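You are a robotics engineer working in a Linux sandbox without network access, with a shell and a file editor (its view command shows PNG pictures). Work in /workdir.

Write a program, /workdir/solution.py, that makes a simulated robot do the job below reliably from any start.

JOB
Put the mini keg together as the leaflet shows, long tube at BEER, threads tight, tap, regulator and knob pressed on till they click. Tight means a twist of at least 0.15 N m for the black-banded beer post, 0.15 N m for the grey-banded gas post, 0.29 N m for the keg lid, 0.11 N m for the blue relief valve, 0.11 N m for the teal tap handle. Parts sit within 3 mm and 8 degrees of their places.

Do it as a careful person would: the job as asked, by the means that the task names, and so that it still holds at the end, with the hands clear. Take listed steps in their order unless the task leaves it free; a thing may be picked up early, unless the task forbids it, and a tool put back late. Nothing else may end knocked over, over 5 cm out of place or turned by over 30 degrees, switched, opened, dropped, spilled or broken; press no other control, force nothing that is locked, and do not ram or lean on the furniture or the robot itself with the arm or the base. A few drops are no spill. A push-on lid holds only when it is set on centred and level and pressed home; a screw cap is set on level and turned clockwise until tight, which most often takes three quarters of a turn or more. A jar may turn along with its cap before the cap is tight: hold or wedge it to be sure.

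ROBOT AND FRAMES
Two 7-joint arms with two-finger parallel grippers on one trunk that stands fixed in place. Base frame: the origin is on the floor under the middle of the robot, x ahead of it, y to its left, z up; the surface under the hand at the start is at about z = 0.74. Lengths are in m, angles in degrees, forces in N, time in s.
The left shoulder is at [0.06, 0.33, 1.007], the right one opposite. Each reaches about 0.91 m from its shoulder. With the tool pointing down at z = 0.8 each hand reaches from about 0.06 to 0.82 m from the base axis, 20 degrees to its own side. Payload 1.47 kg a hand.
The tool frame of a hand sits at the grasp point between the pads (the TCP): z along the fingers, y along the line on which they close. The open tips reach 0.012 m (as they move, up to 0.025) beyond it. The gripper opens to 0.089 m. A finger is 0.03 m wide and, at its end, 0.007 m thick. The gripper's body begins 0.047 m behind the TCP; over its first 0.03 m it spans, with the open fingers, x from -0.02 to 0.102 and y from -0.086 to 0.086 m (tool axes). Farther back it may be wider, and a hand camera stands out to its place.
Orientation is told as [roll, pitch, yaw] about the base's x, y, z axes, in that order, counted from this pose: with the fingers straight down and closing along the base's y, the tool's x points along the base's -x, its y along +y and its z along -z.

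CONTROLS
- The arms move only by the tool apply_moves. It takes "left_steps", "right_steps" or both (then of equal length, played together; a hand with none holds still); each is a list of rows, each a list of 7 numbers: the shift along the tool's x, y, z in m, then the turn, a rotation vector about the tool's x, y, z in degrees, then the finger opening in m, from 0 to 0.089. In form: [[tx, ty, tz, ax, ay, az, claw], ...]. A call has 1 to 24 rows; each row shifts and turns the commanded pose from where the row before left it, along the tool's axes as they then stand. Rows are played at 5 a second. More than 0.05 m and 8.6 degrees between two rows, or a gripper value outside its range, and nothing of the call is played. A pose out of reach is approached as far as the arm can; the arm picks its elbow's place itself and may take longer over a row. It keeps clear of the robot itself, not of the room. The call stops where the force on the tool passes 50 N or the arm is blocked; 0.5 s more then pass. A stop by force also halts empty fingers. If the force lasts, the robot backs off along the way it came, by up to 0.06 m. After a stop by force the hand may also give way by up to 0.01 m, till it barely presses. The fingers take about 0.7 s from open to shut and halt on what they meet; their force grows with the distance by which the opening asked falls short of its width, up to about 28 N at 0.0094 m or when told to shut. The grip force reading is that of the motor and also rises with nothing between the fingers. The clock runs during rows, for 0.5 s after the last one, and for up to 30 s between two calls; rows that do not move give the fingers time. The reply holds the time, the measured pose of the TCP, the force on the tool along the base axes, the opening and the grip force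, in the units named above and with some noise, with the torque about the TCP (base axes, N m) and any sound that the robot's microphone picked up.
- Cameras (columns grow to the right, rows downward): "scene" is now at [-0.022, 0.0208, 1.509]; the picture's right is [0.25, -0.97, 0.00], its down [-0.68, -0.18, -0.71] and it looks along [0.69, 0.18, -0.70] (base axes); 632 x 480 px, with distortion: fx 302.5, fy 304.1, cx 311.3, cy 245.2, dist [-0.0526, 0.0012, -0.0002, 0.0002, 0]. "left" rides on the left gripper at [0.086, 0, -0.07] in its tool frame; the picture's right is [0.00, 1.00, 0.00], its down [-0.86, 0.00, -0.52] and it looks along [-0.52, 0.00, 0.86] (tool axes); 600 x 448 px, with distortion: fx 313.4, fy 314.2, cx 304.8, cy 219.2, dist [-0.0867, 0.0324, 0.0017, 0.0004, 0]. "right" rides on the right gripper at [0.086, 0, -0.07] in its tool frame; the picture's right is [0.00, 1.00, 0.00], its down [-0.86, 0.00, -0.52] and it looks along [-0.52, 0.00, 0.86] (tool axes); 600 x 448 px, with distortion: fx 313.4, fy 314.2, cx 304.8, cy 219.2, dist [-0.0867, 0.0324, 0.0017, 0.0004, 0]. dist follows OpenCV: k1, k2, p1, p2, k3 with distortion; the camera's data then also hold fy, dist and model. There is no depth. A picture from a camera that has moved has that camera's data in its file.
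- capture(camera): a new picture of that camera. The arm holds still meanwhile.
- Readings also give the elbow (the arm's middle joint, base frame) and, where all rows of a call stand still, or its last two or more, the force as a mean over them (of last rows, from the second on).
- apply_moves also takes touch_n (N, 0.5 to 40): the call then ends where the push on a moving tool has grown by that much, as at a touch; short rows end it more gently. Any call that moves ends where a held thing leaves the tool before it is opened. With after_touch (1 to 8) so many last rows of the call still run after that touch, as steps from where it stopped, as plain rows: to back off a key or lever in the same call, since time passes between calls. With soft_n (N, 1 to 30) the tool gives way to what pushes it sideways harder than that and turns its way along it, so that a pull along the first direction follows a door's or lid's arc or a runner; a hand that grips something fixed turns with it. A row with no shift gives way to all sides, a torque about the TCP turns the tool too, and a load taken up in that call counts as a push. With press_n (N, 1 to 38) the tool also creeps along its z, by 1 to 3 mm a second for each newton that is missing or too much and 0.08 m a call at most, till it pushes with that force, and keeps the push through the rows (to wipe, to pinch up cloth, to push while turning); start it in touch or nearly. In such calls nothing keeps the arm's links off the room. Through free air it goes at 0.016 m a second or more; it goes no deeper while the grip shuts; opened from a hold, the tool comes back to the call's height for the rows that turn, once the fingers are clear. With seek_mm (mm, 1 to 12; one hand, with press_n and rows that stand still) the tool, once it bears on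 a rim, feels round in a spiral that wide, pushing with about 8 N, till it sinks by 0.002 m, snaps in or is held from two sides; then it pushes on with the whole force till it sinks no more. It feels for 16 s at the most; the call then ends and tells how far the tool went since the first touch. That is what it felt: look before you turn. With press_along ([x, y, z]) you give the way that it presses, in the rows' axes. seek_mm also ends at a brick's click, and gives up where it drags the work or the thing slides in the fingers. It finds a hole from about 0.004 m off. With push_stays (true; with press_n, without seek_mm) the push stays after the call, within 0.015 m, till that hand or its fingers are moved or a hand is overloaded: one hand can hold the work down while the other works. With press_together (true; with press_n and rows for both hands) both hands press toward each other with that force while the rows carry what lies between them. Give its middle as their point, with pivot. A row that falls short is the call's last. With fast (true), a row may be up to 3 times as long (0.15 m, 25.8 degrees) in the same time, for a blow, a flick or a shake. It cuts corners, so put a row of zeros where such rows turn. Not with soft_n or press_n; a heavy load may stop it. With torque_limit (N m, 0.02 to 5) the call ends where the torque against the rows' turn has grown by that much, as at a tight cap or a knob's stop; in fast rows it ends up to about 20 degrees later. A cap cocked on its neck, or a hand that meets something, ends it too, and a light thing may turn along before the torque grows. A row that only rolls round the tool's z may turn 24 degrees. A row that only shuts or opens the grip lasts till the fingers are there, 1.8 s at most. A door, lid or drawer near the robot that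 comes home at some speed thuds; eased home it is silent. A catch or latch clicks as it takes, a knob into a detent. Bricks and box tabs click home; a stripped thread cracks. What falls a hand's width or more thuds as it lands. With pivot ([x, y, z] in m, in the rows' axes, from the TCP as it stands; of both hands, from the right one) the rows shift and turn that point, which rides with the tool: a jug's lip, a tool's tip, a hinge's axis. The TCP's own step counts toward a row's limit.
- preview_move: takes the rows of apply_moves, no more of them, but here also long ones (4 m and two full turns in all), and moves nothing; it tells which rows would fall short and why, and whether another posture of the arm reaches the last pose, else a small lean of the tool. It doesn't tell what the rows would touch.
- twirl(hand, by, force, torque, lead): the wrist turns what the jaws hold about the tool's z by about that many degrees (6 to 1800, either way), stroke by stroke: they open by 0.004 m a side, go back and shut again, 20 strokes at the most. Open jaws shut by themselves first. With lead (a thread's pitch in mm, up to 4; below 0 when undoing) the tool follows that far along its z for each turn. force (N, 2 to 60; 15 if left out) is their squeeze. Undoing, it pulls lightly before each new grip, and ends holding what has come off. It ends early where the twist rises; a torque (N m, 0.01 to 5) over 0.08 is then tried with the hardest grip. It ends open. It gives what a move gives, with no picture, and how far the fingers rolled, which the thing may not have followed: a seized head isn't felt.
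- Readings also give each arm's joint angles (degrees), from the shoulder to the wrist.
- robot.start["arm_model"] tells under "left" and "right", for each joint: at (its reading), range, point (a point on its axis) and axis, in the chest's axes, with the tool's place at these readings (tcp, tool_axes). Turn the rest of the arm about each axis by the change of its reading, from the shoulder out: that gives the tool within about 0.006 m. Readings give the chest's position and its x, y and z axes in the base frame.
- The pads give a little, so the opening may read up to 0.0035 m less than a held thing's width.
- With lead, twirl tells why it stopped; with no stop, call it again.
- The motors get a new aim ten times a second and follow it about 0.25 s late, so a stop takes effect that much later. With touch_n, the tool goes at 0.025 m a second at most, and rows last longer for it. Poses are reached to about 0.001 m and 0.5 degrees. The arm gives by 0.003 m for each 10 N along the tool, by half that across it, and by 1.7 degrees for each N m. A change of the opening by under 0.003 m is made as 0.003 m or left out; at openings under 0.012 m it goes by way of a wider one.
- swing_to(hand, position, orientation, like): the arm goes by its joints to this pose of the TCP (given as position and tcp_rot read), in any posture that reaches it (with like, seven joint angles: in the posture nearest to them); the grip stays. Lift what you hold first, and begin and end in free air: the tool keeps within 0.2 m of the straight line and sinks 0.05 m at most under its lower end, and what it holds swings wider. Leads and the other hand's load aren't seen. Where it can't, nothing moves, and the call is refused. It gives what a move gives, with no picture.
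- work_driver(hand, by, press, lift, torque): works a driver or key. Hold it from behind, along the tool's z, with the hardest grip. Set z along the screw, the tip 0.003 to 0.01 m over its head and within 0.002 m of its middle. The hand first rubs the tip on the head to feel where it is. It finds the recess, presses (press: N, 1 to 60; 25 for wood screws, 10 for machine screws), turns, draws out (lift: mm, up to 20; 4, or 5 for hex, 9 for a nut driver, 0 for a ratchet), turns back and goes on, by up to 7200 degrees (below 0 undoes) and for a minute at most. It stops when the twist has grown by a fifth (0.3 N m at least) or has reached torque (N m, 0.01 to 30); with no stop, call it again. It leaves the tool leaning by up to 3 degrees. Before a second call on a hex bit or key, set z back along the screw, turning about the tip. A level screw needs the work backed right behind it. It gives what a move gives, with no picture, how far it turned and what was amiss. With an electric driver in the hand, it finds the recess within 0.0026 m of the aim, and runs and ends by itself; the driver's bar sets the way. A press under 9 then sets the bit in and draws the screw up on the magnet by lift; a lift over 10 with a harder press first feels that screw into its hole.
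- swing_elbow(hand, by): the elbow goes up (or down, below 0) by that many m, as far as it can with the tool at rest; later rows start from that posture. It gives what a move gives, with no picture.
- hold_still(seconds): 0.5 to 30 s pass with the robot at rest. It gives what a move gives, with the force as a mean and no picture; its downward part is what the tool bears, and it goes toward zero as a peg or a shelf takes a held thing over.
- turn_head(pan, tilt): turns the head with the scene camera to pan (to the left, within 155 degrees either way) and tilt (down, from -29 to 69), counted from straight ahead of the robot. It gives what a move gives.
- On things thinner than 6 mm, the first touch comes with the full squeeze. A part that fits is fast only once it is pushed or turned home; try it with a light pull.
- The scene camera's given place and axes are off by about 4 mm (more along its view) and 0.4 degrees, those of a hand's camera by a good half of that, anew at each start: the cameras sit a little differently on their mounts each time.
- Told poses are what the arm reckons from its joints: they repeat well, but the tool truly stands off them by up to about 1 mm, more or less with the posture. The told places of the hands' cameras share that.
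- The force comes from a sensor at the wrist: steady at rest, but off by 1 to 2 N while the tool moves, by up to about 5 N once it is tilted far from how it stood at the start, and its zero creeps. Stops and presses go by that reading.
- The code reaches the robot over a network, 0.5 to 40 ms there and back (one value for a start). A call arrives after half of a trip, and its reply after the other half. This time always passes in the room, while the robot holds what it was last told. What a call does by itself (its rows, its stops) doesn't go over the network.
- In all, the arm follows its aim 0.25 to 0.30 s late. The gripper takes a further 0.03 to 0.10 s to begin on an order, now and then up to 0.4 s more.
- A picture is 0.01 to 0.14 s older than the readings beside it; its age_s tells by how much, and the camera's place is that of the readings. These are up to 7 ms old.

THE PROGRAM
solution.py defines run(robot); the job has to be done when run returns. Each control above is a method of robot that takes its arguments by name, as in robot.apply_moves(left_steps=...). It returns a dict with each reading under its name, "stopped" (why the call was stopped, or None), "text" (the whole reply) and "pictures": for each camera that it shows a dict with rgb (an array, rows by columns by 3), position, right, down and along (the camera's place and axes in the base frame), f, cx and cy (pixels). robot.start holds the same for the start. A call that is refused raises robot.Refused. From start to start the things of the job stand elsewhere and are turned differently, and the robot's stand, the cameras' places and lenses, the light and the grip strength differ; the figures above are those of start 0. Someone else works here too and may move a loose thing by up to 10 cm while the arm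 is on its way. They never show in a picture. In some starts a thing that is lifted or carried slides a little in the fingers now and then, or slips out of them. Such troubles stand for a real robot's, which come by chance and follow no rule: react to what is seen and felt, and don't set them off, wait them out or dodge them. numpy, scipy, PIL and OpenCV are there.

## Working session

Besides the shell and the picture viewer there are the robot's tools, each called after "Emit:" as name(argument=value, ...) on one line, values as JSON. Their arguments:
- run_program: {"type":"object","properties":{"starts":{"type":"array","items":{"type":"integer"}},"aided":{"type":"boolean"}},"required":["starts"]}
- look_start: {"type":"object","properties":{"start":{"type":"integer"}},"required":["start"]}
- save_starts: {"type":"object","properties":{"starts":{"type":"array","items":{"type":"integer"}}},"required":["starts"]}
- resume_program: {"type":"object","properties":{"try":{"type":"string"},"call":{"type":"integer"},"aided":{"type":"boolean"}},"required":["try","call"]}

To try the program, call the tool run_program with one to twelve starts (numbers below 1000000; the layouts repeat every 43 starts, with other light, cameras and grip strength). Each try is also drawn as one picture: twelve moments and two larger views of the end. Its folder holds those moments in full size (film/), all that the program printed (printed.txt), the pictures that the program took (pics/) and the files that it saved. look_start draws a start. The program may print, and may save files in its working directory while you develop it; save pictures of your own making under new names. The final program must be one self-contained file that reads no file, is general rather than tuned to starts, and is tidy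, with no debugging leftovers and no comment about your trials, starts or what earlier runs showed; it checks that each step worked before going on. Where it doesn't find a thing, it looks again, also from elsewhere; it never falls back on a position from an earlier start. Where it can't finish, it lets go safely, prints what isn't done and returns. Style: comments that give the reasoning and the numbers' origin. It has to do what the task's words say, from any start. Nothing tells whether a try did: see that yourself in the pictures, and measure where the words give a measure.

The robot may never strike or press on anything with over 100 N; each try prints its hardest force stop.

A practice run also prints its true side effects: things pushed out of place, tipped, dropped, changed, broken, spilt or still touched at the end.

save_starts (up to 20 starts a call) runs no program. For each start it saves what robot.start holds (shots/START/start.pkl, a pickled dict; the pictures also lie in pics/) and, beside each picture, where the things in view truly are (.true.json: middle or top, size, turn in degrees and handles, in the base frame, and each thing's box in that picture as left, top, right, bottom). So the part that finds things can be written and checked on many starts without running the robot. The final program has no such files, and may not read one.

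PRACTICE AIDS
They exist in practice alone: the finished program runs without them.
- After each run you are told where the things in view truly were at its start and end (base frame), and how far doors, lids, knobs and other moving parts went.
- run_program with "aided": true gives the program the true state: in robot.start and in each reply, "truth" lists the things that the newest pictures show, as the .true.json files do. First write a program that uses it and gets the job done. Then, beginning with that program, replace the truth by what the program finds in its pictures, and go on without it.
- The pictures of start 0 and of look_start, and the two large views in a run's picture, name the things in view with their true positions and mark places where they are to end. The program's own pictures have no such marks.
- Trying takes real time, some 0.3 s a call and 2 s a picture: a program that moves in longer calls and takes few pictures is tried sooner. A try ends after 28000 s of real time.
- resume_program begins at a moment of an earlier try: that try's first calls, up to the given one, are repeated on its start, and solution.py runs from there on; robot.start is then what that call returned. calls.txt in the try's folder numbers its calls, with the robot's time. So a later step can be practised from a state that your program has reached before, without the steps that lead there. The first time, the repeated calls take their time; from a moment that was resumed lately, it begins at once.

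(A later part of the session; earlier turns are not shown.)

```bash
cd /workdir && sed -n 330,613p src/g_job.py
```

```text
        # The fingers may come to rest on a rim or a neighbour and still reach a lying part's middle.
        self.descend(arm, hold, pose, 0.005 if piece.lying else 0.002)
        return True

    def confirm(self, view, piece):
        """The part as a close picture shows it, or None. From afar it can look much the same another way round."""
        score, found = refit([view], self.keg, piece, 0.008, 12)
        free = piece in self.room.loose and not (piece.upright and piece.kind in IN_STAND)
        attitudes = [STANDING, *FALLEN[piece.kind], *[HEADLONG] * (piece.kind in STUBBY or piece.shape is POST)]
        spots = piece.place[:3] + square_grid(0.004, 0.004)
        rivals = [pair for attitude in attitudes * free
                  for pair in sightings([view], self.keg, piece.kind, spots, attitude)]
        # The paint tells little where a spout hides the body, or where the lid's top mirrors the wood.
        if not found.lying and (view.hide_nose(found) or piece.kind == "lid"):
            found.foot, fit = locate(view, found.shape, piece.foot, 0.008, piece.axis)
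            score = max(score, fit / 2)
        # A lying part has a heading to fit as well, so its score comes out higher.
        best, rival = max(rivals, key=lambda pair: pair[0] * (0.87 if pair[1].lying else 1), default=(0, None))
        if best > max(1.15 * score, 0.2):
            score, found = best, rival
        if free and piece.kind in STUBBY and not found.lying:
            found = way_up(view, found)
        return found if score > 0.12 else None

    def descend(self, arm, hold, pose, short=0.002):
        pose[3] = arm.pose[3] + wrap(pose[3] - arm.pose[3])
        above = shifted(pose, (hold.rise - 0.01) * UP)
        if arm.play(between(arm.pose, above, 0.005, 5) + between(above, pose, 0.005, 5) + [pose], touch_n=5, free=True):
            if arm.position[2] > pose[2] + short:
                raise arm.missed(pose, "the fingers met something on the way down")

    def grasp(self, arm, width, claw=0.0):
        arm.stay(1, claw=claw)
        if not arm.grips(width):
            raise arm.missed(arm.pose, f"the fingers shut to {arm.gap / MM:.0f} mm")

    def take(self, move):
        arm, hold, self.move, self.offered = move.arm, move.hold, move, None
        self.grasp(arm, hold.width)
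        arm.held = hold.draw_in(move.piece.moved(arm.axes.T, -arm.axes.T @ arm.position))
        self.room.loose.remove(move.piece)
        self.room.doubts.discard(move.piece)
        self.rise(arm, 0.035)

    def put_down(self, move):
        arm = move.arm
        self.fly(arm, shifted(move.place, 0.03 * UP))
        # The sensor is off by up to 2 N as the arm sets out, so the light touch is kept for the last of the way.
        if not arm.lower(0.024, 6, 0.004):
            arm.lower(0.018, 2.5)
        load = arm.load
        stop = Piece.at(load.kind, np.array([*load.middle[:2], move.goal.place[2], load.heading]), move.goal.attitude)
        stop.pallor = move.piece.pallor
        self.room.loose.insert(0, stop)
        self.release(arm, move.hold)

    def put_back(self, move):
        """Puts the carried part down where it came from, unless that was on the keg or the hand,
        as it now holds it, does not get there."""
        attitude = move.piece.laid if move.piece.kind in TOPPLERS else move.piece.attitude
        stops = [*[move.piece] * int(move.piece.place[2] < STAND + 0.01), *self.room.stops(move.piece, attitude)]
        moves = (self.room.move(move.piece, [(0, move.arm, move.hold)], stop) for stop in stops)
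        self.put_down(next(filter(None, moves), move._replace(goal=move.piece, place=move.pick)))

    def release(self, arm, hold):
        arm.held = None
        arm.stay(1, claw=hold.opening - 0.004)
        if hold.retreat:
            arm.line(shifted(arm.pose, -hold.retreat * arm.axes[:, 2]), 0.01, settle=1)
        self.rise(arm, hold.rise)

    # ------------------------------------------------------------------ onto the keg

    def mount(self, step):
        """Fetches the part, sets it on and makes it fast. Tells whether that felt right."""
        move = self.fetch(step)
        arm, hold = move.arm, move.hold
        self.seat(arm, hold, step, move.place[3])
        if step.fixing == "screw":
            return self.screw(step, arm.load.foot, arm, hold)
        if step.fixing == "snap":
            arm.press(26)
        self.release(arm, hold)
        return arm.clicked or not step.fixing

    def finish(self, step, piece):
        """Makes a part fast that is already on its place: turns it on, or presses it down with the
        finger tips, which also feel whether its top is where it belongs."""
        if step.fixing == "screw":
            return self.screw(step, piece.foot)
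        if step.kind == "gasket":
            return self.wipe_down(step, piece)
        arm, pose = self.fingertips_over(piece.foot + (piece.shape.height + 0.003) * UP)
        arm.lower(0.037 + piece.foot[2] - step.home, 7)
        arm.press(28 if step.fixing else 10)
        home = abs(arm.position[2] - pose[2] + 0.003 + piece.foot[2] - step.home) < 0.002
        self.rise(arm, 0.03)
        return home and (not step.fixing or any(arm.clicked for arm in self.arms))

    def fingertips_over(self, point, shift=None):
        """Brings shut fingers to 30 mm over the point. Gives the arm and its pose with the tips at that point."""
        cost, arm, _, pose = self.room.handling(Piece("lid", point), (0, 0), shift)
        if np.isinf(cost):
            raise Mishap("there is no room to press on it")
        self.travel(arm, shifted(pose, 0.03 * UP))
        return arm, pose

    def wipe_down(self, step, gasket):
        """The gasket drops the last 14 mm and may stick on the neck. The finger tips press on its high side and
        slide outward till they, 14 mm thick, go down beside the neck. Tells whether it then lies flat."""
        out = -unit(at_height(gasket.axis, 0))
        if out.any():
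            arm, _ = self.fingertips_over(self.keg.site(MIDDLE, step.entry + 0.002) + 0.024 * out, 0.008 * out)
            arm.lower(0.034, 3)
            arm.line(shifted(arm.pose, 0.008 * out), MM, settle=4, press_n=5, press_along=(arm.axes.T @ -UP).tolist())
            self.rise(arm, 0.035)
            gasket = self.inspect(step)
        return bool(gasket) and gasket.foot[2] < step.home + 0.004

    def hover(self, arm, hold, step, heading):
        """Holds the part off to the side of its place as the camera sees it, so that both show."""
        pose = hold.poses(self.keg.site(step.site, step.entry), np.array([heading]))[0]
        sight = unit(hold.piece.foot - CAMERA)
        distance = min(self.keg.tops[step.site][0].radius, 0.023) + max(hold.piece.shape.radius, 0.014)
        aside = axes_of(pose) @ np.cross(sight, [0, 1, 0]) * distance
        if step.kind == "long tube":  # its end has to show against bare steel: behind the port, away from the labels
            aside = 0.022 * level(heading + 90)
            aside *= np.sign(aside @ (self.keg.site(MIDDLE, 0) + 0.07 * level(self.keg.place[2]) - pose[:3]))
        self.fly(arm, shifted(pose, aside + (0.012 + max(0, -aside[2])) * UP))

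    def sight(self, arm, hold, step):
        """Measures the part in the hand and its place on the keg in one picture, so that the camera's errors cancel.
        The place is the mean of what the labels and its own outline tell; None if neither shows where it was."""
        view = arm.look()
        arm.held = hold.piece = in_hand(view, hold)
        view.hide(arm.load.points())
        shape, z = self.keg.tops[step.site]
        feet = [self.keg.site(step.site, z)] if self.keg.follow(view, 0.003, 0) else []
        foot, fit = locate(view, shape, self.keg.site(step.site, z), 0.0014 if feet else 0.0028)
        feet += [foot] * int(fit > 0.25)
        return np.mean(feet, 0) if feet else None

    def seat(self, arm, hold, step, heading):
        """Sets the part on its place, and a threaded one into its thread. After a miss it looks at the
        keg anew, and from the third try on it aims round the place."""
        misses = [np.zeros(3)] * 2 + list(2.5 * MM * level(np.array([0, 180, 90, 270.0]) + heading))
        for attempt, miss in enumerate(misses):
            if attempt in (1, 4):
                self.view_keg(arm)
            self.hover(arm, hold, step, heading)
            if not arm.grips(hold.width):
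                raise Mishap("it has shifted in the fingers")
            tilt, target = hold.tilt, self.sight(arm, hold, step)
            if abs(hold.tilt - tilt) > 6:  # it has tipped between the pads, and the hand has to tip back as far
                cost, pose = self.room.best_pose(arm, hold, self.room.goal(step, hold), 0.02, prefer=heading)
                if np.isinf(cost):
                    raise Mishap("it has tipped in the fingers")
                heading = pose[3]
                self.hover(arm, hold, step, heading)
                target = self.sight(arm, hold, step)
            if target is None and attempt == 0:
                continue
            target = self.keg.site(step.site, DECK) if target is None else target
            entered = self.set_on(arm, hold, step, target + miss, attempt > 0)
            if entered and (step.fixing != "screw" or self.catch_thread(arm, hold, step)):
                return
            arm.stay(1, claw=0.0)
            if arm.line(shifted(arm.pose, max(step.entry + 0.008 - arm.load.foot[2], 0) * UP), 0.002, touch_n=7):
                arm.held = None
                raise Mishap("it is stuck on its place")
            if entered and step.kind == "gas post":  # the beer post goes over this port too, but does not screw on
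                self.move.piece.pallor -= 2
                if self.move.piece.pallor < -3:
                    raise Mishap("it seems to be the other post")
        raise Mishap("it would not go on")

    def set_on(self, arm, hold, step, target, wary):
        """Lowers the part until it touches, and tells by the depth whether it went in."""
        heading, goal = arm.pose[3], self.room.goal(step, hold)
        self.offered = goal
        if step.kind in NOSES:
            heading += wrap(hold.heading(goal.nose) - heading)
        rest = goal.foot[2]
        over = hold.poses(at_height(target, step.entry + 0.006), np.array([heading]))[0]
        beside = shifted(over, max(0, arm.pose[2] - over[2]) * UP)
        arm.play(between(arm.pose, beside, 0.02, 7) + between(beside, over, 0.01, 7) + [over], free=True)
        if step.kind in TOPPLERS:
            # A push would tip these in the fingers, so they only peck. Once the tip is in, they go down
            # along their own axis.
            for peck in PECKS:
                raised = shifted(arm.pose, (over[2] - 0.003 - arm.pose[2]) * UP)
                arm.play([raised] + [shifted(over, peck - 0.003 * UP)] * 2, free=True)
                if not arm.lower(0.009, 2.5, 1.3 * MM):
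                    axis = arm.load.axis
                    arm.line(shifted(arm.pose, axis * (rest - arm.load.foot[2]) / axis[2]), 0.005, touch_n=8)
                    break
        else:
            # A push slides it in over the chamfers; from farther off it has to feel for the hole.
            arm.lower(step.entry + 0.006 - rest + 0.004, 7)
            if arm.load.foot[2] > rest + 0.003 or (wary and step.fixing == "screw"):
                arm.press(8, seek_mm=4)
        return arm.load.foot[2] < rest + 0.003

    # ------------------------------------------------------------------ threads

    def catch_thread(self, arm, hold, step):
        """Gives the part its first stroke, and tells whether the thread holds it."""
        foot = arm.load.foot
        _, low = self.room.swing(arm, hold, foot, arm.pose[3])
        arm.stay(1, claw=arm.gap - 0.005)
        self.stroke(arm, hold, step, foot, low)
        return arm.pull()

    def regrip(self, step, foot, arm, hold):
        """Changes to the hand and the grip that turn the part best: upright, only the last joint has to move."""
        better, grip = self.room.turner(step.kind, foot, arm, hold)
        if grip is not hold:
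            piece, (heading, _) = Piece(step.kind, foot), self.room.swing(better, grip, foot)
            if hold:
                heading -= (heading - arm.pose[3]) % 60 * ("post" in step.kind)  # onto flats of the hexagon
                self.release(arm, hold)
            poses = (grip.poses(piece.foot, np.array([heading]))[0] for _ in range(2))
            if not any(self.approach(better, grip, pose, piece) for pose in poses):
                raise Mishap("it was not found again on the keg")
            foot[:] = piece.foot
            self.grasp(better, grip.width, grip.width - 0.005)
        return better, grip

    def screw(self, step, foot, arm=None, hold=None):
        """Turns the part clockwise stroke by stroke: fast and with a light grip until the twist rises, then tight."""
        if arm:
            arm.held = None
        arm, hold = self.regrip(step, foot, arm, hold)
        high, low = self.room.swing(arm, hold, foot, arm.pose[3])
        turned, width = 0.0, arm.gap
        while turned < 2400:
            if arm.pose[3] < low + 40:
                back = high - arm.pose[3]
                back -= back % 60 * ("post" in step.kind)
                if back < 30:
                    raise Mishap("there is no room to turn it")
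                arm.stay(1, claw=width + 0.01)
                headings = arm.pose[3] + np.linspace(0, back, 1 + int(np.ceil(back / 20)))
                arm.play(hold.poses(foot, np.append(headings[1:], [headings[-1]] * 2)), fast=True, free=True)
            self.grasp(arm, width, width - 0.004)
            start = arm.pose[3]
            snug = self.stroke(arm, hold, step, foot, low) and arm.pose[3] > low + 15
            if snug and self.tighten(arm, hold, step, foot, low, width):
                self.release(arm, hold)
                return True
            turned += max(start - arm.pose[3], 30)
        raise Mishap("it does not get tight")

    def stroke(self, arm, hold, step, foot, low):
        """Turns down to that heading, following the thread. Tells whether the twist stopped it:
        0.07 N m is more than a free thread takes and less than the light grip passes on."""
        start, stride = arm.pose[3], 23.5 if abs(hold.tilt) < 2 else 12
        headings = np.linspace(start, low, 1 + max(1, int(np.ceil((start - low) / stride))))[1:]
        feet = foot - np.outer(np.minimum((start - headings) / 360 * step.pitch, max(0, foot[2] - step.home)), UP)
        stopped = arm.play(hold.poses(feet, headings), torque_limit=0.07, fast=True)
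        foot[2] -= min((start - arm.pose[3]) / 360 * step.pitch, max(0, foot[2] - step.home))
        return stopped is not None

    def tighten(self, arm, hold, step, foot, low, width):
        """Turns on with the hardest grip, a few degrees at a time and with the twist read at rest. Tells whether
        it reached 1.3 times what is asked, or, where the pads or the keg slip before that, at least 1.1 times."""
        arm.stay(1, claw=width + 0.008)
        slack, twists = arm.twist(foot), [0.0]
        self.grasp(arm, width)
        while arm.pose[3] > low and max(twists) < 1.3 * step.twist:
            if len(twists) > 7 and max(twists[-7:]) < max(twists[:-7]) + 0.01:
                return max(twists) > 1.1 * step.twist
            turned = arm.pose - [0, 0, 0, 2 if twists[-1] < 0.7 * step.twist else 1, 0]
            arm.play(hold.poses(foot, turned[3:4]))
            twists.append(arm.twist(foot) - slack)
        return max(twists) >= 1.3 * step.twist


def run(robot):
    job = Job(robot)
    try:
        job.run()
    except Exception as trouble:  # whatever it was, the hands have to let go and get clear
        job.give_up(trouble)
```

```bash
cd /workdir && cat src/d_fit.py
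```

```text
# ---------------------------------------------------------------------------------------------- finding things

def search(score, start, stages):
    """Grid searches, each round the best of the one before. A stage tells whether it uses the fine
    edges, then a span and a step for each parameter. Returns the best parameters and their score."""
    for fine, *ranges in stages:
        grid = start + mesh(*[around(*pair) for pair in ranges])
        values = score(grid, fine)
        start = grid[values.argmax()]
    return start, values.max()


def flat_stages(span, *still):
    """Stages for a search in x and y down to 0.1 mm; a pixel is about 0.5 mm at close range."""
    return [(fine, (reach, step), (reach, step), *still)
            for fine, reach, step in ((False, span, 0.7 * MM), (True, 1.2 * MM, 0.3 * MM), (True, 0.3 * MM, 0.1 * MM))]


def locate(view, shape, foot, span, axis=UP):
    """The shape's place near that foot, at the same height, and how well it fits there."""
    def score(feet, fine):
        fit, seen = view.match(shape, feet, axis, fine)
        return fit * np.minimum(seen / 0.6, 1)
    return search(score, foot, flat_stages(span, (0, 1)))


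def finger_tip(views):
    """The pixel at which the tip of the shut fingers shows, the same in all pictures of one hand."""
    sides, front = mesh([0], [-6.2, 6.2], np.arange(-13, 0, 2)), mesh([0], [-5.5, -4, -2.5, 2.5, 4, 5.5], [0])
    points = SHUT_TIP + np.vstack([sides, front]) * MM
    tangents = np.array([[0, 0, 2]] * 14 + [[0, 2, 0]] * 6) * MM

    def follows(view, shifts, fine):
        position, axes = view.hand
        return view.follows(position + (points + shifts[:, None]) @ axes.T, tangents @ axes.T, fine, True)[0]

    def score(shifts, fine):
        return sum(follows(view, shifts, fine) for view in views)
    shift, _ = search(score, np.zeros(3), [(False, (0, 1), (0.007, 0.3 * MM), (0.011, 0.5 * MM)),
                                           (True, (0, 1), (0.5 * MM, 0.05 * MM), (MM, 0.1 * MM))])
    return views[0].project(views[0].hand[0] + views[0].hand[1] @ (SHUT_TIP + shift))


class Keg:
    """Where the keg stands (x, y and the way its back faces) and what is on it so far."""
    # Points over its two labels, which are 36 by 20 mm. Nothing ever covers both, so it is followed by them.
    LABELS = np.vstack([mesh(around(0.011, 1.1 * MM), around(0.019, 1.2 * MM), [0]) + [-0.04, side * 0.055, 0]
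                        for side in (-1, 1)])

    def __init__(self):
        self.place = np.zeros(3)
        self.lettering = None  # how the labels look
        self.done = []  # the steps whose parts are on it
        self.tops = {BEER: (PORT, DECK), MIDDLE: (NECK, DECK), GAS: (PORT, DECK)}  # shape and its foot's height

    def site(self, site, z, places=None):
        places = self.place if places is None else places
        return places * [1, 1, 0] + site * level(places[..., 2] + 90) + z * UP

    def columns(self):
        middle, back, left = self.site(MIDDLE, 0), level(self.place[2]), level(self.place[2] + 90)
        yield [*middle[:2], *middle[:2], 0.102, DECK]
        rim = middle + 0.0995 * level(np.arange(0, 361, 20.0))
        yield from ([*a[:2], *b[:2], 0.003, 0.908] for a, b in zip(rim, rim[1:]))
        yield [*(middle + 0.09 * back + 0.045 * left)[:2], *(middle + 0.09 * back - 0.045 * left)[:2], 0.014, 0.947]
        for site, shape in ((BEER, PORT), (MIDDLE, NECK), (GAS, PORT)):
            top = DECK + (FLANGE if shape is PORT else shape).height
            yield [*self.site(site, 0)[:2], *self.site(site, 0)[:2], shape.radius, top]
        for step in self.done:
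            yield from self.part(step, step.home).columns() if "tube" not in step.kind else ()

    def part(self, step, height):
        """A step's part over its place, with its foot at that height and its spout or gauge to the front."""
        nose = level(self.place[2] + 180) if step.kind in NOSES else None
        return Piece(step.kind, self.site(step.site, height), UP, nose)

    def deck(self, margin):
        """Spots all over its free top, 4 mm apart, that keep that margin from its three openings."""
        middle = self.site(MIDDLE, DECK)
        spots = middle + square_grid(0.092, 0.004)
        gaps = np.min([apart(spots, self.site(site, 0)) - shape.radius for site, (shape, _) in self.tops.items()], 0)
        free = clearance(spots[:, None] + 0.006 * UP, self.columns()) > min(margin, 0)
        return spots[(apart(spots, middle) < 0.094) & (gaps > margin) & free]

    def hides(self, eye, points):
        """Whether the lines of sight to these points run through the barrel."""
        middle, sight = self.site(MIDDLE, 0), eye - points
        below_top = np.clip((DECK - points[:, 2]) / sight[:, 2], 0, 1)
        nearest = ((middle - points) * sight)[:, :2].sum(1) / ((sight[:, :2] ** 2).sum(1) + 1e-9)
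        return (apart(points + sight * np.clip(nearest, 0, below_top)[:, None], middle) < 0.102) & (below_top > 0)

    def add(self, step):
        self.done.append(step)
        if step.kind != "gasket":
            self.tops[step.site] = (FLANGE, DECK) if "tube" in step.kind else (SHAPES[step.kind], step.home)

    def spot(self, view):
        """Finds the barrel anywhere on the table before the robot, in the head's picture. Tells whether it is seen."""
        def score(feet, fine):
            fit, seen = view.match(BARREL, feet, UP, fine)
            return fit * seen
        foot, fit = search(score, np.array([0.6, 0, TABLE]),
                           [(False, (0.27, 0.003), (0.4, 0.003), (0, 1)), (True, (0.003, MM), (0.003, MM), (0, 1))])
        if fit > 0.3:
            self.place[:2] = foot[:2]
        return fit > 0.3

    def fit(self, views, span, turn):
        """Fits its place, within that span and turn, to the outlines of its three openings."""
        def score(places, fine):
            fits = np.array([view.match(shape, self.site(site, z, places), UP, fine)
                             for view in views for site, (shape, z) in self.tops.items()])
            return fits.prod(1).sum(0) / (fits[:, 1].sum(0) + 0.5)
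        self.place, _ = search(score, self.place, [(False, (span, 1.5 * MM), (span, 1.5 * MM), (turn, 1.5)),
                                                   (True, (1.2 * MM, 0.4 * MM), (1.2 * MM, 0.4 * MM), (1, 0.5))])

    def labels(self, view, places, every=1):
        """What the picture shows where the labels would be for each place, and how much of it is in view."""
        offsets = self.LABELS[::every] @ level_frames(places[:, 2])
        pixels = view.project(self.site(MIDDLE, DECK, places)[:, None] + offsets)
        return view.sample(view.detail, pixels), view.sample(view.open, pixels)

    def learn(self, views):
        looks, shown = np.moveaxis([self.labels(view, self.place[None]) for view in views], 1, 0)
        self.lettering = ((looks * shown).sum(0) / (shown.sum(0) + 0.1))[0]

    def follow(self, view, span, turn, least=0.6):
        """Finds the keg again within that span and turn, by the correlation of its labels with how they looked
        at first. That is over 0.9 where both show well, and under 0.8 at any wrong place. Tells whether it was seen."""
        def score(places, fine):
            scores, every = [], 1 if fine else 5
            for chunk in np.array_split(places, len(places) // 2000 + 1):
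                (look, shown), known = self.labels(view, chunk, every), self.lettering[::every]
                power = np.maximum(shown @ known ** 2, 0.3 * known @ known) * ((shown * look ** 2).sum(1) + 1e-6)
                scores.append((shown * look) @ known / np.sqrt(power))
            return np.concatenate(scores)
        stages = [(False, (span, 1.5 * MM), (span, 1.5 * MM), (turn, 1.5))]
        stages += [(True, *[(3 * step * MM, step * MM)] * 2, (min(turn, 3 * step), step)) for step in (0.45, 0.12)]
        place, fit = search(score, self.place, stages)
        if fit > least:
            self.place = place
        return fit > least

    def cast(self, views):
        """The tint of the bare plate before and behind the neck."""
        points = self.site(MIDDLE, DECK) + 0.05 * level(self.place[2] + np.append(around(45, 5), 180 + around(20, 5)))
        pixels = [view.project(points)[None] for view in views]
        tints = [view.sample(view.tint, at)[view.sample(view.open, at) > 0.9] for view, at in zip(views, pixels)]
        return np.median(np.vstack(tints), 0)

    def calibrate(self, views, tip):
        """Fits the keg's place together with the error of the camera's mount, which views from three
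        sides and the pixel of the shut fingers' tip tell apart. The mount is off by some 3 mm and
        0.005 rad; the finger tip is good to half a pixel, the keg, through the arm's own errors, to one."""
        unknowns = np.append(np.zeros(6), self.place)
        for span in (0.009, 0.002):
            sightings = []
            for view in views:
                for site, (shape, z) in self.tops.items():
                    foot, fit = locate(view, shape, self.site(site, z), span)
                    if fit > 0.25:
                        sightings.append((view, site, z + shape.height, view.project(foot + UP * shape.height)))

            def misfit(x):
                for view in views:
                    view.remount(x[:6])
                pixels = [view.project(self.site(site, z, x[6:])) - pixel for view, site, z, pixel in sightings]
                fingers = views[0].project(views[0].hand[0] + views[0].hand[1] @ SHUT_TIP) - tip
                return np.concatenate([np.ravel(pixels), fingers / 0.5, x[:3] / 0.003, x[3:6] / 0.005])

            if len(sightings) < 6:
                raise Mishap("the keg's openings were not seen")
            unknowns = least_squares(misfit, unknowns, x_scale=[MM] * 8 + [0.1], loss="soft_l1", f_scale=2).x
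            misfit(unknowns)
            self.place = unknowns[6:]
        return unknowns[:6]


class Leaflet:
    """The leaflet leans back by 30 degrees on a riser 0.1 high, which stands out 5 mm before it and 10 beside it;
    parts can stand close to that. Its place is the middle of its lower edge and the way its back faces."""
    CORNERS = np.array([[0, -0.212, 0.84], [0, 0.212, 0.84], [0.153, 0.212, 1.105], [0.153, -0.212, 1.105]])

    def __init__(self):
        self.place = np.array([2.0, 0, 0])

    def fit(self, views, near):
        """Finds it about there, by where its pale sheet borders on wood: by the tints on both sides of its edges."""
        sides = np.roll(self.CORNERS, -1, 0) - self.CORNERS
        edges = self.CORNERS + sides * np.arange(0.025, 1, 0.05)[:, None, None]
        inward = np.array([1, -1])[:, None, None, None] * unit(np.roll(sides, -1, 0))

        def contrast(view, inner, outer):
            pale = view.tint[..., 1] - view.tint[..., 0]
            shown = view.sample(view.open, inner) * view.sample(view.open, outer)
            return ((view.sample(pale, inner) - view.sample(pale, outer)).clip(-0.4, 0.4) * shown).sum(1)

        def score(places, fine):
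            points = (edges + inward * (0.0025 if fine else 0.006)).reshape(2, 1, -1, 3)
            points = (places * [1, 1, 0])[:, None] + points @ level_frames(places[:, 2])
            return sum(contrast(view, *view.project(points)) for view in views)
        self.place, _ = search(score, near, [(False, (0.08, 0.006), (0.15, 0.006), (12, 2)),
                                             (True, (0.006, MM), (0.008, 2 * MM), (2, 0.5))])

    def clearance(self, points):
        offset = points - self.place * [1, 1, 0]
        back, aside, z = offset @ level(self.place[2]) + 0.005, offset @ level(self.place[2] + 90), points[..., 2]
        face = np.maximum(np.maximum(-back, z - 1.105), (z - 0.84) * 0.5 - back * 0.866)
        return np.maximum(face, abs(aside) - 0.222).min(1)


def likeness(views, keg, kind, feet, axes=UP, noses=None):
    """How much the pictures look as if that part stood there: edge fit times paint, averaged over the
    views that show the place. About 0.5 for the right part, under 0.25 for bare wood."""
    shape, axes = SHAPES[kind], np.broadcast_to(axes, feet.shape)

    def measure(view, near):
        fit, seen = view.match(shape, feet[near], axes[near])
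        fit *= np.minimum(seen / 0.6, 1)
        fit *= view.colour(shape, feet[near], axes[near])
        if noses is None or noses[0, 2] < -0.7:  # a gauge that it rests on is mostly hidden
            return fit * (1 if noses is None else 0.9)
        nose, out, height = NOSES[kind]
        roots = (feet + axes * height + noses * out)[near]
        more, shown = view.match(nose, roots, noses[near])
        return fit * (0.7 + 1.2 * more * shown * (0.3 + 0.7 * view.colour(nose, roots, noses[near])))
    return averaged(views, keg, feet + 0.8 * shape.height * axes, measure)


def averaged(views, keg, points, measure):
    """The mean of a measure over the views that show each point. The measure takes a view and the points' indices."""
    total, count = np.zeros(len(points)), np.full(len(points), 0.3)
    for view in views:
        pixels = view.project(points)
        near = np.flatnonzero(((pixels > 4) & (pixels < np.subtract(view.open.shape[::-1], 5))).all(1))
        near = near[(view.open[tuple(pixels[near].T[::-1].astype(int))] > 0) & ~keg.hides(view.position, points[near])]
        if len(near):
            total[near] += measure(view, near)
            count[near] += 1
    return total / count


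def occupied(views, keg, spots):
    """The spots over which, at the height of a lying part, most views show something else than wood."""
    points = spots + 0.009 * UP

    def painted(view, near):
        return cv2.dilate(view.paints.max(0), np.ones((5, 5)))[tuple(view.project(points[near]).T[::-1].astype(int))]
    return spots[averaged(views, keg, points, painted) > 0.5]


def sightings(views, keg, kind, spots, attitude):
    """The likeliest places among the spots for a part in that attitude, each with its score."""
    shape = SHAPES[kind]
    headings = np.arange(0, 360, np.degrees(0.008 / max(shape.height, shape.radius))) if attitude[0] % 180 else [0]
    places = np.column_stack([np.repeat(spots, len(headings), 0), np.tile(headings, len(spots))])
    feet, axes, _ = resting(kind, places, attitude)
    tops = feet + 0.8 * shape.height * axes
    paint = averaged(views, keg, tops, lambda view, near: view.colour(shape, feet[near], axes[near]))
    places, found = places[paint > 0.25], []
    if not len(places):
        return found
    scores = likeness(views, keg, kind, *resting(kind, places, attitude)[:2])
    places = (places[np.argsort(-scores)[:400], None] + mesh([-MM, MM], [-MM, MM], [0], [0])).reshape(-1, 4)
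    scores = likeness(views, keg, kind, *resting(kind, places, attitude)[:2])
    while len(found) < 4 and scores.max() > 0.05:
        place = places[scores.argmax()]
        scores[(apart(places, place) < 0.015) & (abs(wrap(places[:, 3] - place[3])) < 90)] = 0
        found.append(refit(views, keg, Piece.at(kind, place, attitude), 0.002))
    return found


def way_up(view, piece):
    """A standing part the way up that a close picture shows. Its foot has a rim that its top lacks:
    that of its bore or its stem."""
    shape, under, out = piece.shape, piece.place[:3], level(np.arange(0, 360, 10.0))
    foot, _ = locate(view, shape, under + shape.height * UP, 0.006, -UP)
    rims = foot + square_grid(1.5 * MM, 0.3 * MM)[:, None] + out * (shape.bores[0] or shape.radius_at(MM))
    # The valve's chamfer runs close to where its stem would be; on the other parts nothing does.
    if view.follows(rims, np.cross(UP, out) * MM, True)[0].max() > (0.5 if piece.kind == "valve" else 0.16):
        return Piece(piece.kind, foot, -UP)
    return piece if piece.upright else Piece(piece.kind, locate(view, shape, under, 0.006)[0])


def pallor(views, keg, post):
    """How much the pictures speak for the grey band (over 0) or the black one (under 0). The band is set against the
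    steel over it, which gets the same light. In the light's logarithm the grey band is about 0.2 darker than that,
    the black one 1.3, or 0.7 where it shows only a pixel wide. The wider it shows, the more a picture counts."""
    total = 0.0
    for view in views:
        foot, fit = locate(view, POST, post.foot, 2.8 * MM, post.axis)
        _, (frame,), _ = next(view.frames(POST, foot[None], post.axis[None], True))
        arcs = np.array([POST.radius_at(z) * level(around(80, 10)) + z * UP for z in (0.022, 0.031)])
        rings, hidden = view.project(foot + arcs @ frame), keg.hides(view.position, post.middle[None])[0]
        if fit > 0.36 and view.sample(view.open, rings).mean() > 0.95 and not hidden:
            band, steel = np.log(view.sample(view.rgb, rings).clip(0) + 4).mean(2)
            width = np.linalg.norm(view.project(foot + 0.025 * post.axis) - view.project(foot + 0.018 * post.axis))
            total += (np.median(band - steel) + np.interp(width, [1, 3], [0.45, 0.8])) * min(width / 3, 2)
    return total


def share_out(found, kinds):
    """Gives each kind one of the sighted things, so that the scores' sum is highest."""
    things, scores, pieces = [], np.zeros((len(kinds), len(found))), {}
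    for score, piece in sorted(found, key=lambda pair: -pair[0]):
        core = piece.foot + piece.axis * np.linspace(0, piece.shape.height, 9)[:, None]
        same = [index for index, other in enumerate(things)
                if clearance(core[None], other.columns())[0] < piece.shape.radius / 2]
        things += [] if same else [piece]
        thing = same[0] if same else len(things) - 1
        for row in np.flatnonzero(np.array(kinds) == piece.kind):
            if (row, thing) not in pieces:
                scores[row, thing], pieces[row, thing] = score, piece
    return [pieces[pair] for pair in zip(*linear_sum_assignment(-scores)) if pair in pieces]


def hole_area(view, top):
    """How many square millimetres within 6.5 mm of that point are more like the darkest there than like the steel."""
    disc = square_grid(0.007, 0.5 * MM)
    light = view.sample(view.light, view.project(top + disc[apart(disc, np.zeros(3)) < 0.0065])[None])[0]
    return (light < np.percentile(light, [3, 60]).mean()).sum() * 0.25


def part_on(view, keg, step):
    """The part as it stands on its place, or None. It has to show in outline and paint, and about as well
    as what it covers. A tube shows by the hole, which it narrows from some 40 to 19 square millimetres;
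    a poppet by its white cap over that hole."""
    below, height = keg.tops[step.site]
    shape, home = (FLANGE, DECK) if "tube" in step.kind else (SHAPES[step.kind], step.home)
    offsets = mesh(around(1.5 * MM, 0.5 * MM), around(1.5 * MM, 0.5 * MM), np.arange(0, 0.012, MM))
    feet = keg.site(step.site, home) + offsets
    fits = view.match(shape, feet, UP, True)[0] - 10 * offsets[:, 2] - 30 * apart(offsets, np.zeros(3))
    fit, foot = fits.max(), feet[fits.argmax()]
    paint = view.colour(shape, foot[None], UP)[0]
    covered = locate(view, below, keg.site(step.site, height), MM)[1] if below.radius < shape.radius + 1.5 * MM else 0
    if "tube" in step.kind:
        there = fit > 0.27 and hole_area(view, foot + shape.height * UP) < 27
    else:
        there = paint > 0.85 if step.kind == "poppet" else fit * paint > 0.1 and fit > covered - 0.12
    return Piece(step.kind, foot + (step.home - home) * UP) if there else None


def gasket_on(view, keg, step):
    """The gasket round the neck as a picture from the side shows it, or None. It has 1 mm of play. So it lies flat,
    or wedges at about 13 degrees, or hangs on the neck's rim, the steeper the farther it is off toward its low side."""
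    shape, (neck, _) = SHAPES[step.kind], locate(view, NECK, keg.site(MIDDLE, DECK), 1.4 * MM)
    view.hide(neck + NECK.height * UP + (NECK.radius + MM) * level(np.arange(0, 360, 15.0)))
    x, y, low, lean = mesh(around(MM, 0.5 * MM), around(MM, 0.5 * MM), np.arange(0, 360, 15.0), [0, 13, 16, 18, 20]).T
    sine, off = np.sin(np.radians(lean))[:, None], (lean[:, None] - 16).clip(0) * MM
    axes = level(low) * sine + UP * np.sqrt(1 - sine ** 2)
    feet = neck + np.column_stack([x, y, shape.radius * sine]) + level(low) * (off - sine * shape.height / 2)
    fits, paint = view.match(shape, feet, axes)[0], view.colour(shape, feet, axes)
    best = (fits * paint).argmax()
    return Piece(step.kind, feet[best], axes[best]) if paint[best] > 0.5 else None


def in_hand(view, hold):
    """The held part as the picture shows it, in the tool frame. The pads keep it in their middle, but it can tip
    between them, and a tube, which hangs by its thin flange, can lean either way. The picture tells how far the
    part is off across the line of sight. The first millimetre of that is the grip's own error; more means that
    it slid down."""
    (position, axes), held = view.hand, hold.piece
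    along, height = unit(np.cross(held.axis, [0, 1, 0])), hold.lowest + 0.005
    hangs = "tube" in held.kind
    view.hide_nose(held.moved(axes, position))
    across = along if hangs else unit(np.cross([0, 1, 0], held.middle - CAMERA))

    def posed(x):
        tips = np.outer(x[:, 1], [0, 1, 0]) + np.outer(x[:, 2], along)
        axis = Rotation.from_rotvec(tips, degrees=True).apply(held.axis)
        return held.foot + np.outer(x[:, 0], across) + (held.axis - axis) * height, axis

    def score(x, fine):
        feet, axis = posed(x)
        feet = position + feet @ axes.T
        fit, seen = view.match(held.shape, feet, axis @ axes.T, fine)
        if hangs:  # a tube's end is little of its outline, but it alone tells the lean toward the camera
            out = level(np.linspace(-60, 60, 7)) @ [unit(along * along[0]), [0, 1, 0], [0, 0, 0]] @ axes.T
            fit += 0.3 * view.follows(feet[:, None] + 3.8 * MM * out, np.cross(axes @ held.axis, out) * MM, fine)[0]
        unlikely = abs(x[:, 0]) / 0.002 + np.hypot(x[:, 1], x[:, 2]).clip(0, 12) / 2
        return fit * (seen if hangs else np.minimum(seen / 0.6, 1)) - 0.02 * unlikely
    coarse = [(0.003, 0.5 * MM), (8, 0.4), (8, 0.4)] if hangs else [(0.006, 0.5 * MM), (48, 1.5), (0, 1)]
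    close = [(min(span, step), step / 3) for span, step in coarse]
    best, fit = search(score, np.zeros(3), [(False, *coarse), (True, *close)])
    (foot,), (axis,) = posed(best[None])
    if held.shape.ring:  # its wall is drawn to the pads' middle from any side
        foot = foot - across * best[0]
    elif not hangs:
        sideways, downward = along @ across, -held.axis @ across
        slide = max(best[0] - sideways * MM, 0) * max(downward, 0) / (downward ** 2 + 0.05)
        offset = (best[0] - slide * downward) * sideways / (sideways ** 2 + 0.1)
        foot += along * offset - held.axis * slide - across * best[0]
    return Piece(held.kind, foot, axis, held.nose) if fit > 0.2 else held


def refit(views, keg, piece, span, turn=180):
    """Fits a part's place within that span and turn. Returns its score and the part."""
    def score(places, fine, nosed=True):
        feet, axes, noses = resting(piece.kind, places, piece.attitude)
        return likeness(views, keg, piece.kind, feet, axes, noses if nosed else None)

    def stage(reach, step, *heading):
        return False, (reach, step), (reach, step), (0, 1), heading
    if piece.lying:
        place, fit = search(score, piece.place, [stage(span, MM, min(turn, 15), 3), stage(MM, 0.5 * MM, 2, 1)])
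    else:
        place, fit = search(lambda places, fine: score(places, fine, False), piece.place, [stage(span, 0.7 * MM, 0, 1)])
        if piece.nose is not None:
            place, fit = search(score, place, [stage(MM, MM, turn, 4), stage(0, 1, 3, 1)])
    return fit, Piece.at(piece.kind, place, piece.attitude)
```

```bash
cd /workdir && cat src/a_head.py src/b1_shape.py src/b3_hand.py
```

```text
"""Assembles the mini keg in the leaflet's order with two arms and their hand cameras.

Every part is a turned solid. It is found by matching its outline and paint in pictures, taken with a
grip that is planned round the other things, looked at again over its place, set down by touch, and
then screwed tight or pressed home. Lengths are in m, angles in degrees. The sizes of the keg and its
parts were measured on the kit; those of the robot come from its description.
"""
from collections import namedtuple
from contextlib import suppress
from functools import cached_property, lru_cache

import cv2
import numpy as np
from scipy.optimize import least_squares, linear_sum_assignment
from scipy.spatial.transform import Rotation

MM = 0.001
UP = np.array([0.0, 0.0, 1.0])
TABLE = 0.74


class Mishap(Exception):
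    """A step did not go as planned; it is tried again after a new look."""


def wrap(angle):
    return (angle + 180.0) % 360.0 - 180.0


def unit(v):
    return v / np.maximum(np.linalg.norm(v, axis=-1, keepdims=True), 1e-12)


def level(azimuth):
    """Horizontal unit vector(s) at an azimuth."""
    a = np.radians(azimuth)
    return np.stack([np.cos(a), np.sin(a), 0 * a], -1)


def level_frames(azimuths):
    """For each azimuth, the rows ahead, left and up."""
    return np.stack([level(azimuths), level(azimuths + 90), level(azimuths) * 0 + UP], 1)


def bearing(v):
    return np.degrees(np.arctan2(v[..., 1], v[..., 0]))


def at_height(point, z):
    return np.array([point[0], point[1], z])


def apart(a, b):
    """Horizontal distance."""
    return np.linalg.norm(a[..., :2] - b[..., :2], axis=-1)


def mesh(*lines):
    return np.stack(np.meshgrid(*lines, indexing="ij"), -1).reshape(-1, len(lines))


def around(span, step):
    return np.arange(-round(span / step), round(span / step) + 1) * step


def square_grid(span, step):
    """Horizontal offsets."""
    return mesh(around(span, step), around(span, step), [0.0])


# ---------------------------------------------------------------------------------------------- shapes

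PAINTS = ["steel", "dark", "grey", "band", "white", "red", "blue", "teal", "yellow"]


class Shape:
    """A turned solid. Bands are (top, radius below, radius above, paint) in mm from the foot up;
    bores are the radii of the openings in its foot and its top."""

    def __init__(self, bands, bores=(0, 0), ring=False):
        lows = [0] + [band[0] for band in bands[:-1]]
        self.bands = [(z * MM, top * MM, r0 * MM, r1 * MM, paint) for z, (top, r0, r1, paint) in zip(lows, bands)]
        self.bores = [r * MM for r in bores]
        self.ring = ring
        self.height = self.bands[-1][1]
        self.radius = max(max(band[2:4]) for band in self.bands)
        self.templates = {}

    def radius_at(self, z):
        heights = [h for band in self.bands for h in (band[0], band[1] - 1e-6)]
        return np.interp(z, heights, [r for band in self.bands for r in band[2:4]], left=0, right=0)

    def foot_height(self, lean):
        """How high its foot is over the surface that it rests on, leaning that far from upright."""
        sine, cosine = abs(np.sin(np.radians(lean))), np.cos(np.radians(lean))
        return max(max(r0 * sine - z0 * cosine, r1 * sine - z1 * cosine) for z0, z1, r0, r1, _ in self.bands)

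    def skin(self, foot, axis):
        """Rings of points over the surface."""
        first = unit(np.cross(axis, level(90.0) if abs(axis[2]) > 0.5 else UP))
        ring = level(np.arange(0, 360, 30.0)) @ [first, np.cross(axis, first), axis]
        return foot + np.vstack([ring * max(r0, r1) + axis * z for z0, z1, r0, r1, _ in self.bands
                                 for z in np.linspace(z0, z1, 2 + int((z1 - z0) / 0.03))])

    def in_sight(self, points, eye):
        """Marches from each point toward the eye and tells whether the solid is out of the way."""
        rays = points[:, None] + unit(eye - points)[:, None] * np.geomspace(0.7 * MM, 0.15, 24)[:, None]
        return (np.hypot(rays[..., 0], rays[..., 1]) > self.radius_at(rays[..., 2]) - 0.1 * MM).all(1)

    def outline(self, eye, spacing):
        """Points and tangents on the contours and rims seen from an eye in the shape's xz plane."""
        points, tangents = [], []

        def facing(z, r, slope, cosine):
            return eye[0] * cosine - r - slope * (eye[2] - z) > 0

        def rim(z, r, slopes=None):
            count = max(8, int(2 * np.pi * r / spacing))
            out = level((np.arange(count) + 0.5) * 360 / count)
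            if slopes:  # a smooth joint shows only where the surface turns away there
                out = out[facing(z, r, slopes[0], out[:, 0]) != facing(z, r, slopes[1], out[:, 0])]
            points.append(out * r + UP * z)
            tangents.append(np.cross(UP, out) * 2 * np.pi * r / count)

        below = None
        for z0, z1, r0, r1, paint in self.bands:
            slope, count = (r1 - r0) / (z1 - z0), min(14, max(1, round((z1 - z0) / spacing)))
            z = z0 + (np.arange(count) + 0.5) * (z1 - z0) / count
            cosine = (r0 + slope * (eye[2] - z0)) / max(eye[0], 1e-6)
            for side in (-1, 1) if abs(cosine) < 1 else ():
                out = level(side * np.degrees(np.arccos(cosine)))
                points.append(np.outer(r0 + slope * (z - z0), out) + np.outer(z, UP))
                tangents.append(np.tile((out * slope + UP) * (z1 - z0) / count, (count, 1)))
            step = below is not None and abs(below[0] - r0) > 0.4 * MM
            rim(z0, r0, (below[1], slope) if below and not step and below[2] == paint else None)
            if step:
                rim(z0, below[0])
            below = (r1, slope, paint)
        rim(self.height, below[0])
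        for z, r in zip((0, self.height), self.bores):
            if r:
                rim(z, r)
        points, tangents = np.vstack(points), np.vstack(tangents)
        seen = self.in_sight(points, eye)
        return points[seen], tangents[seen]

    def patches(self, eye, count):
        """Points spread evenly over what the eye sees of the surface, with normals and paints."""
        rings = []  # height, radius, normal's radial and axial part, area, paint
        inner = self.bores[0]
        rings += [] if self.ring or not inner else [(0, inner / 2, 0, -1, inner ** 2, "dark")]
        below = "dark"
        for z0, z1, r0, r1, paint in self.bands + [(self.height, self.height, self.bores[1], 0, None)]:
            for share in (0.3, 0.7):
                r = inner + share * (r0 - inner)
                rings.append((z0, r, 0, np.sign(inner - r0), r * abs(r0 - inner), paint if r0 > inner else below))
                if paint:
                    r = r0 + share * (r1 - r0)
                    rings.append((z0 + share * (z1 - z0), r, 1, (r0 - r1) / (z1 - z0), r * (z1 - z0), paint))
            inner, below = r1, paint
        if self.bores[1] and not self.ring:
            rings.append((self.height, self.bores[1] / 2, 0, 1, self.bores[1] ** 2, "dark"))
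        out = level(np.arange(7.5, 360, 15.0))
        points = np.vstack([out * r + UP * z for z, r, *_ in rings])
        normals = np.vstack([(out * radial + UP * axial) * area for _, _, radial, axial, area, _ in rings])
        paints = np.repeat([PAINTS.index(ring[5] or "dark") for ring in rings], len(out))
        shown = np.maximum((normals * unit(eye - points)).sum(1), 0) * self.in_sight(points, eye)
        picks = np.searchsorted(np.cumsum(shown), (np.arange(count) + 0.5) / count * shown.sum())
        return points[picks], unit(normals[picks]), paints[picks]

    def template(self, angle, distance, fine):
        """Outline and patches for an eye at this angle (degrees) off the axis and this distance from the middle."""
        key = (angle, distance, fine)
        if key not in self.templates:
            eye = UP * self.height / 2 + distance * np.array([np.sin(np.radians(angle)), 0, np.cos(np.radians(angle))])
            spacing = max(self.radius / 3, 3 * MM) / (2.5 if fine else 1)
            self.templates[key] = self.outline(eye, spacing) + self.patches(eye, 48 if fine else 20)
        return self.templates[key]


def tube_shape(length):
    return Shape([(length - 5, 3.8, 3.8, "steel"), (length, 7, 7, "steel")], (2.6, 2.6))


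POST = Shape([(18, 12.9, 12.9, "steel"), (25, 10.8, 10.8, "band"), (37, 9.7, 9.7, "steel"), (40, 9.7, 8, "steel")],
             (7, 3))
SHAPES = {
    "long tube": tube_shape(145),
    "short tube": tube_shape(39),
    "poppet": Shape([(8, 2.3, 2.3, "white"), (17, 6.4, 6.4, "steel"), (19, 6.2, 6.2, "white"), (25, 6.2, 3, "white")]),
    "gas post": POST,
    "beer post": POST,
    "gasket": Shape([(6, 29, 29, "red")], (24, 24), ring=True),
    "lid": Shape([(18, 29, 29, "steel")], (23, 4.2)),
    "valve": Shape([(6, 3.5, 3.5, "yellow"), (18, 10.5, 10.5, "blue"), (21, 10.5, 8, "blue")]),
    "tap": Shape([(14, 15.8, 15.8, "dark"), (31, 13.5, 13.5, "dark"), (50.8, 10.5, 10.5, "steel"),
                  (52.5, 10.5, 8.7, "steel"), (64, 3.7, 3.7, "steel")], (10, 0)),
    "regulator": Shape([(14, 15.9, 15.9, "grey"), (31.4, 13.4, 13.4, "grey"), (50, 13.7, 13.7, "steel"),
                        (52.3, 13.7, 12.3, "steel"), (63.5, 4, 4, "yellow")], (10, 0)),
    "handle": Shape([(10, 10.5, 10.5, "teal"), (45, 10.5, 13, "teal"), (51.5, 13, 12.3, "teal"),
                     (55, 12.3, 7.5, "teal")], (4.5, 0)),
    "knob": Shape([(10, 14, 14, "yellow"), (15, 14, 12.5, "yellow")], (3.7, 0)),
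}
PORT = Shape([(12, 8, 8, "steel")], (0, 4.3))
NECK = Shape([(16, 23, 23, "steel")], (0, 19.7))
BARREL = Shape([(168, 102, 102, "steel")], (0, 97))
FLANGE = Shape([(12, 8, 8, "steel"), (17, 7, 7, "steel")], (0, 2.6))  # a port with its tube in
# What sticks out sideways: its shape, how far from the axis it begins and at what height.
NOSES = {"tap": (Shape([(36, 4.2, 4.2, "steel")]), 11 * MM, 42 * MM),
         "regulator": (Shape([(11, 11, 11, "steel")]), 14 * MM, 41 * MM)}


# ---------------------------------------------------------------------------------------------- the hand
# A pose is x, y, z of the TCP, the heading of the side that bears the camera, and the tilt of the
# fingers from straight down toward that heading. So the fingers always close along a level line.

CAMERA = np.array([0.086, 0.0, -0.07])
CAMERA_AXES = np.array([[0, 1, 0], [-0.856, 0, -0.517], [-0.517, 0, 0.856]]).T  # right, down, along
SHUT_TIP = np.array([0.015, 0.0, 0.0224])  # the middle of the shut fingers' front edge, as the camera sees it
REACH = 0.638  # of the 0.648 that upper arm and forearm span
WRIST = 163  # how far the last joint may be planned to turn
TILTS = (-35.5, 65.5)  # beyond these the camera or the box on the back comes lower than the finger tips


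def tool_axes(heading, tilt):
    ahead, angle = level(heading), np.radians(tilt)[..., None]
    x, z = np.cos(angle) * ahead + np.sin(angle) * UP, np.sin(angle) * ahead - np.cos(angle) * UP
    return np.stack([x, np.cross(z, x), z], -1)


def axes_of(poses):
    return tool_axes(poses[..., 3], poses[..., 4])


def shifted(poses, shift):
    return poses + np.append(shift, [0, 0])


def tip_depth(gap):
    """How far the finger tips reach beyond the TCP: they ride on 55 mm links, 12 mm beyond it when open."""
    return np.sqrt(0.055 ** 2 - (gap / 2 - 0.009) ** 2) - 0.030


def finger_boxes(gap):
    """The fingers as boxes (low corner, high corner) in the tool frame, measured from the pad's face and tip."""
    boxes = []
    for half, inner, outer, back, front in ((15, 0, 7, 10, 0), (15, 0, 11, 38, 10), (14, 1, 22, 48, 38),
                                            (14, 3, 36, 59, 48), (10, 3, 49, 85, 59)):
        box = np.array([[-half, inner, -back], [half, outer, -front]]) * MM + [0, gap / 2, tip_depth(gap)]
        boxes += [box, np.sort(box * [1, -1, 1], axis=0)]
    return boxes


# The gripper's body in two steps, the box on its back, the camera and its bracket, the round wrist as a cross.
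BODY_BOXES = np.array([[[-23, -53, -85], [23, 53, -46]], [[-30, -50, -180], [30, 50, -85]],
                       [[-55, -16, -118], [-30, 16, -80]], [[76, -14, -97], [110, 14, -64]],
                       [[40, -6, -120], [76, 6, -96]], [[-39, -16, -290], [39, 16, -130]],
                       [[-28, -30, -290], [28, 30, -180]]]) * MM


def corners(box):
    return mesh(*box.T)


@lru_cache(None)
def hand_points(gap):
    """Points over the hand's surface, closer together than what it can meet there is wide:
    a part, or at the tips the keg's rim."""
    points = []
    for box in finger_boxes(gap) + list(BODY_BOXES):
        spacing = 0.006 if box[0, 2] > 0 else 0.016 if box[1, 2] > -0.07 else 0.028
        grid = mesh(*[np.linspace(low, high, 2 + int((high - low) / spacing)) for low, high in box.T])
        points.append(grid[((grid == box[0]) | (grid == box[1])).any(1)])
    return np.vstack(points)


def clearance(points, columns):
    """For each set of points, the least distance to the columns; below 0 inside one."""
    least = np.full(len(points), 0.1)
    x, y, z = np.moveaxis(points.astype(np.float32), -1, 0)
    lowest = z.min(1)
    for x0, y0, x1, y1, radius, top in columns:
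        near = np.flatnonzero(lowest < top + 0.04)
        dx, dy, run_x, run_y = x[near] - x0, y[near] - y0, x1 - x0, y1 - y0
        share = np.clip((dx * run_x + dy * run_y) / (run_x ** 2 + run_y ** 2 + 1e-9), 0, 1)
        beside, above = np.hypot(dx - share * run_x, dy - share * run_y) - radius, z[near] - top
        distance = np.hypot(beside.clip(0), above.clip(0)) + np.maximum(beside, above).clip(None, 0)
        least[near] = np.minimum(least[near], distance.min(1))
    return least


class Hold:
    """A part in the frame of a hand that takes it with this tilt. The part leans toward
    the hand's heading, and its spout or gauge is turned from that heading."""

    def __init__(self, kind, tilt, grip=None, turn=None, lean=0.0):
        shape, (self.width, self.lowest) = SHAPES[kind], np.multiply(grip or GRIPS[kind], MM)
        # Open, the pads leave 7 mm to each side. From the rise on, the tips are over the part and its foot shows.
        self.opening = self.width + 0.014
        self.rise = max(0.035, shape.height - self.lowest + 0.015)
        self.clear = shape.height - self.lowest + 0.003  # the least rise that takes the tips off the part
        up, back = tool_axes(0.0, tilt).T @ UP, tool_axes(0.0, tilt + lean).T
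        axis, nose = back @ UP, None if turn is None else back @ level(turn)
        if abs(axis @ up) > STRAIGHT:
            # A tilted pad takes the part near its lower corner: 15 mm over that, the axis is
            # as far from the pad's side as from its tip.
            way = -1 if tilt < 0 else 1
            ahead = way * tool_axes(0.0, tilt)[0]
            corner = np.array([-0.015 * way, WALL * shape.ring, tip_depth(self.width)])
            reach = 0.015 * np.tan(np.radians(45 - abs(tilt)))
            if lean and kind in STUBBY:  # it is to be laid on its side, which then has to be about as low as the pads
                reach = max(reach, 0.03 * np.cos(np.radians(tilt)) - shape.radius - 0.003)
            foot = corner + ahead * reach - up * (self.lowest - shape.foot_height(lean))
        else:
            tips = mesh([-0.015, 0.015], [0], [tip_depth(self.width)])
            offset = (shape.radius_at(self.lowest + 0.02) - self.width / 2) * nose[1] if kind == "regulator" else 0
            height = (tips @ up).min() - shape.radius / 6 + shape.foot_height(lean)
            foot = np.linalg.solve([axis, up, [0, 1, 0]], [(tips @ axis).min() - self.lowest, height, offset])
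        self.piece = Piece(kind, foot, axis, nose)
        # Once a tap that lay is stood up, its spout is over a finger, which has to back out before it rises.
        self.retreat = 0.045 if kind == "tap" and lean and abs(nose[1]) > 0.7 else 0

    @property
    def tilt(self):
        """The hand's tilt at which the part is upright."""
        return np.degrees(np.arctan2(self.piece.axis[0], -self.piece.axis[2]))

    def heading(self, nose):
        """The hand's heading at which the upright part's nose points that way."""
        return bearing(nose) - bearing(tool_axes(0.0, self.tilt) @ self.piece.nose)

    def poses(self, feet, headings, leans=0.0):
        """The hand's poses that put the part on these feet."""
        tilts = wrap(np.full(len(headings), self.tilt) - leans)
        return np.column_stack([feet - tool_axes(headings, tilts) @ self.piece.foot, headings, tilts])

    def choices(self, piece):
        """All poses of the hand in which the held part is where that one is."""
        if piece.lying:
            return self.poses(piece.foot, piece.heading + np.array([0, 180.0]), piece.lean * np.array([1, -1]))
        headings = np.arange(0, 360, 7.5) if self.piece.nose is None else np.array([self.heading(piece.nose)])
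        return self.poses(piece.foot, headings, piece.lean)

    def draw_in(self, piece):
        """The pads draw the part to their middle; along them it stays where it was seen."""
        foot = np.array([piece.foot[0], self.piece.foot[1], piece.foot[2]])
        self.piece = Piece(piece.kind, foot, unit(piece.axis * [1, 0, 1]), piece.nose)
        return self.piece


class Clutch(Hold):
    """A hold from any side, round that share of the part's length, or on a leaning gasket's high wall. The
    part turns in it as it will and may have any width, so it only serves to get the part out into the open."""
    tilt = 0.0

    def __init__(self, piece, tilt, skew, share):
        super().__init__(piece.kind, tilt, (GRIPS[piece.kind][0], 1.2))
        axes, self.tilt, self.skew, self.width = tool_axes(piece.heading + skew, tilt), tilt, skew, None
        if piece.shape.ring and piece.lying:
            under = piece.foot + WALL * np.cross(piece.axis, level(piece.heading + 90))
        else:
            under = at_height(piece.foot + piece.axis * share * piece.shape.height, piece.place[2])
            ahead, aside, _ = level_frames(np.array([piece.heading + skew]))[0] @ (piece.points() - under).T
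            right, left = np.percentile(aside[abs(ahead) < 0.03], [0, 100])
            under += level(piece.heading + skew + 90) * (left + right) / 2
            self.opening, self.rise = left - right + 0.01, 2 * piece.shape.radius + 0.02
        self.piece = piece.moved(axes.T, self.piece.foot * [1, 0, 1] - axes.T @ under)

    def choices(self, piece):
        return self.poses(piece.foot, np.array([piece.heading + self.skew]))

    def draw_in(self, piece):
        return self.piece
```

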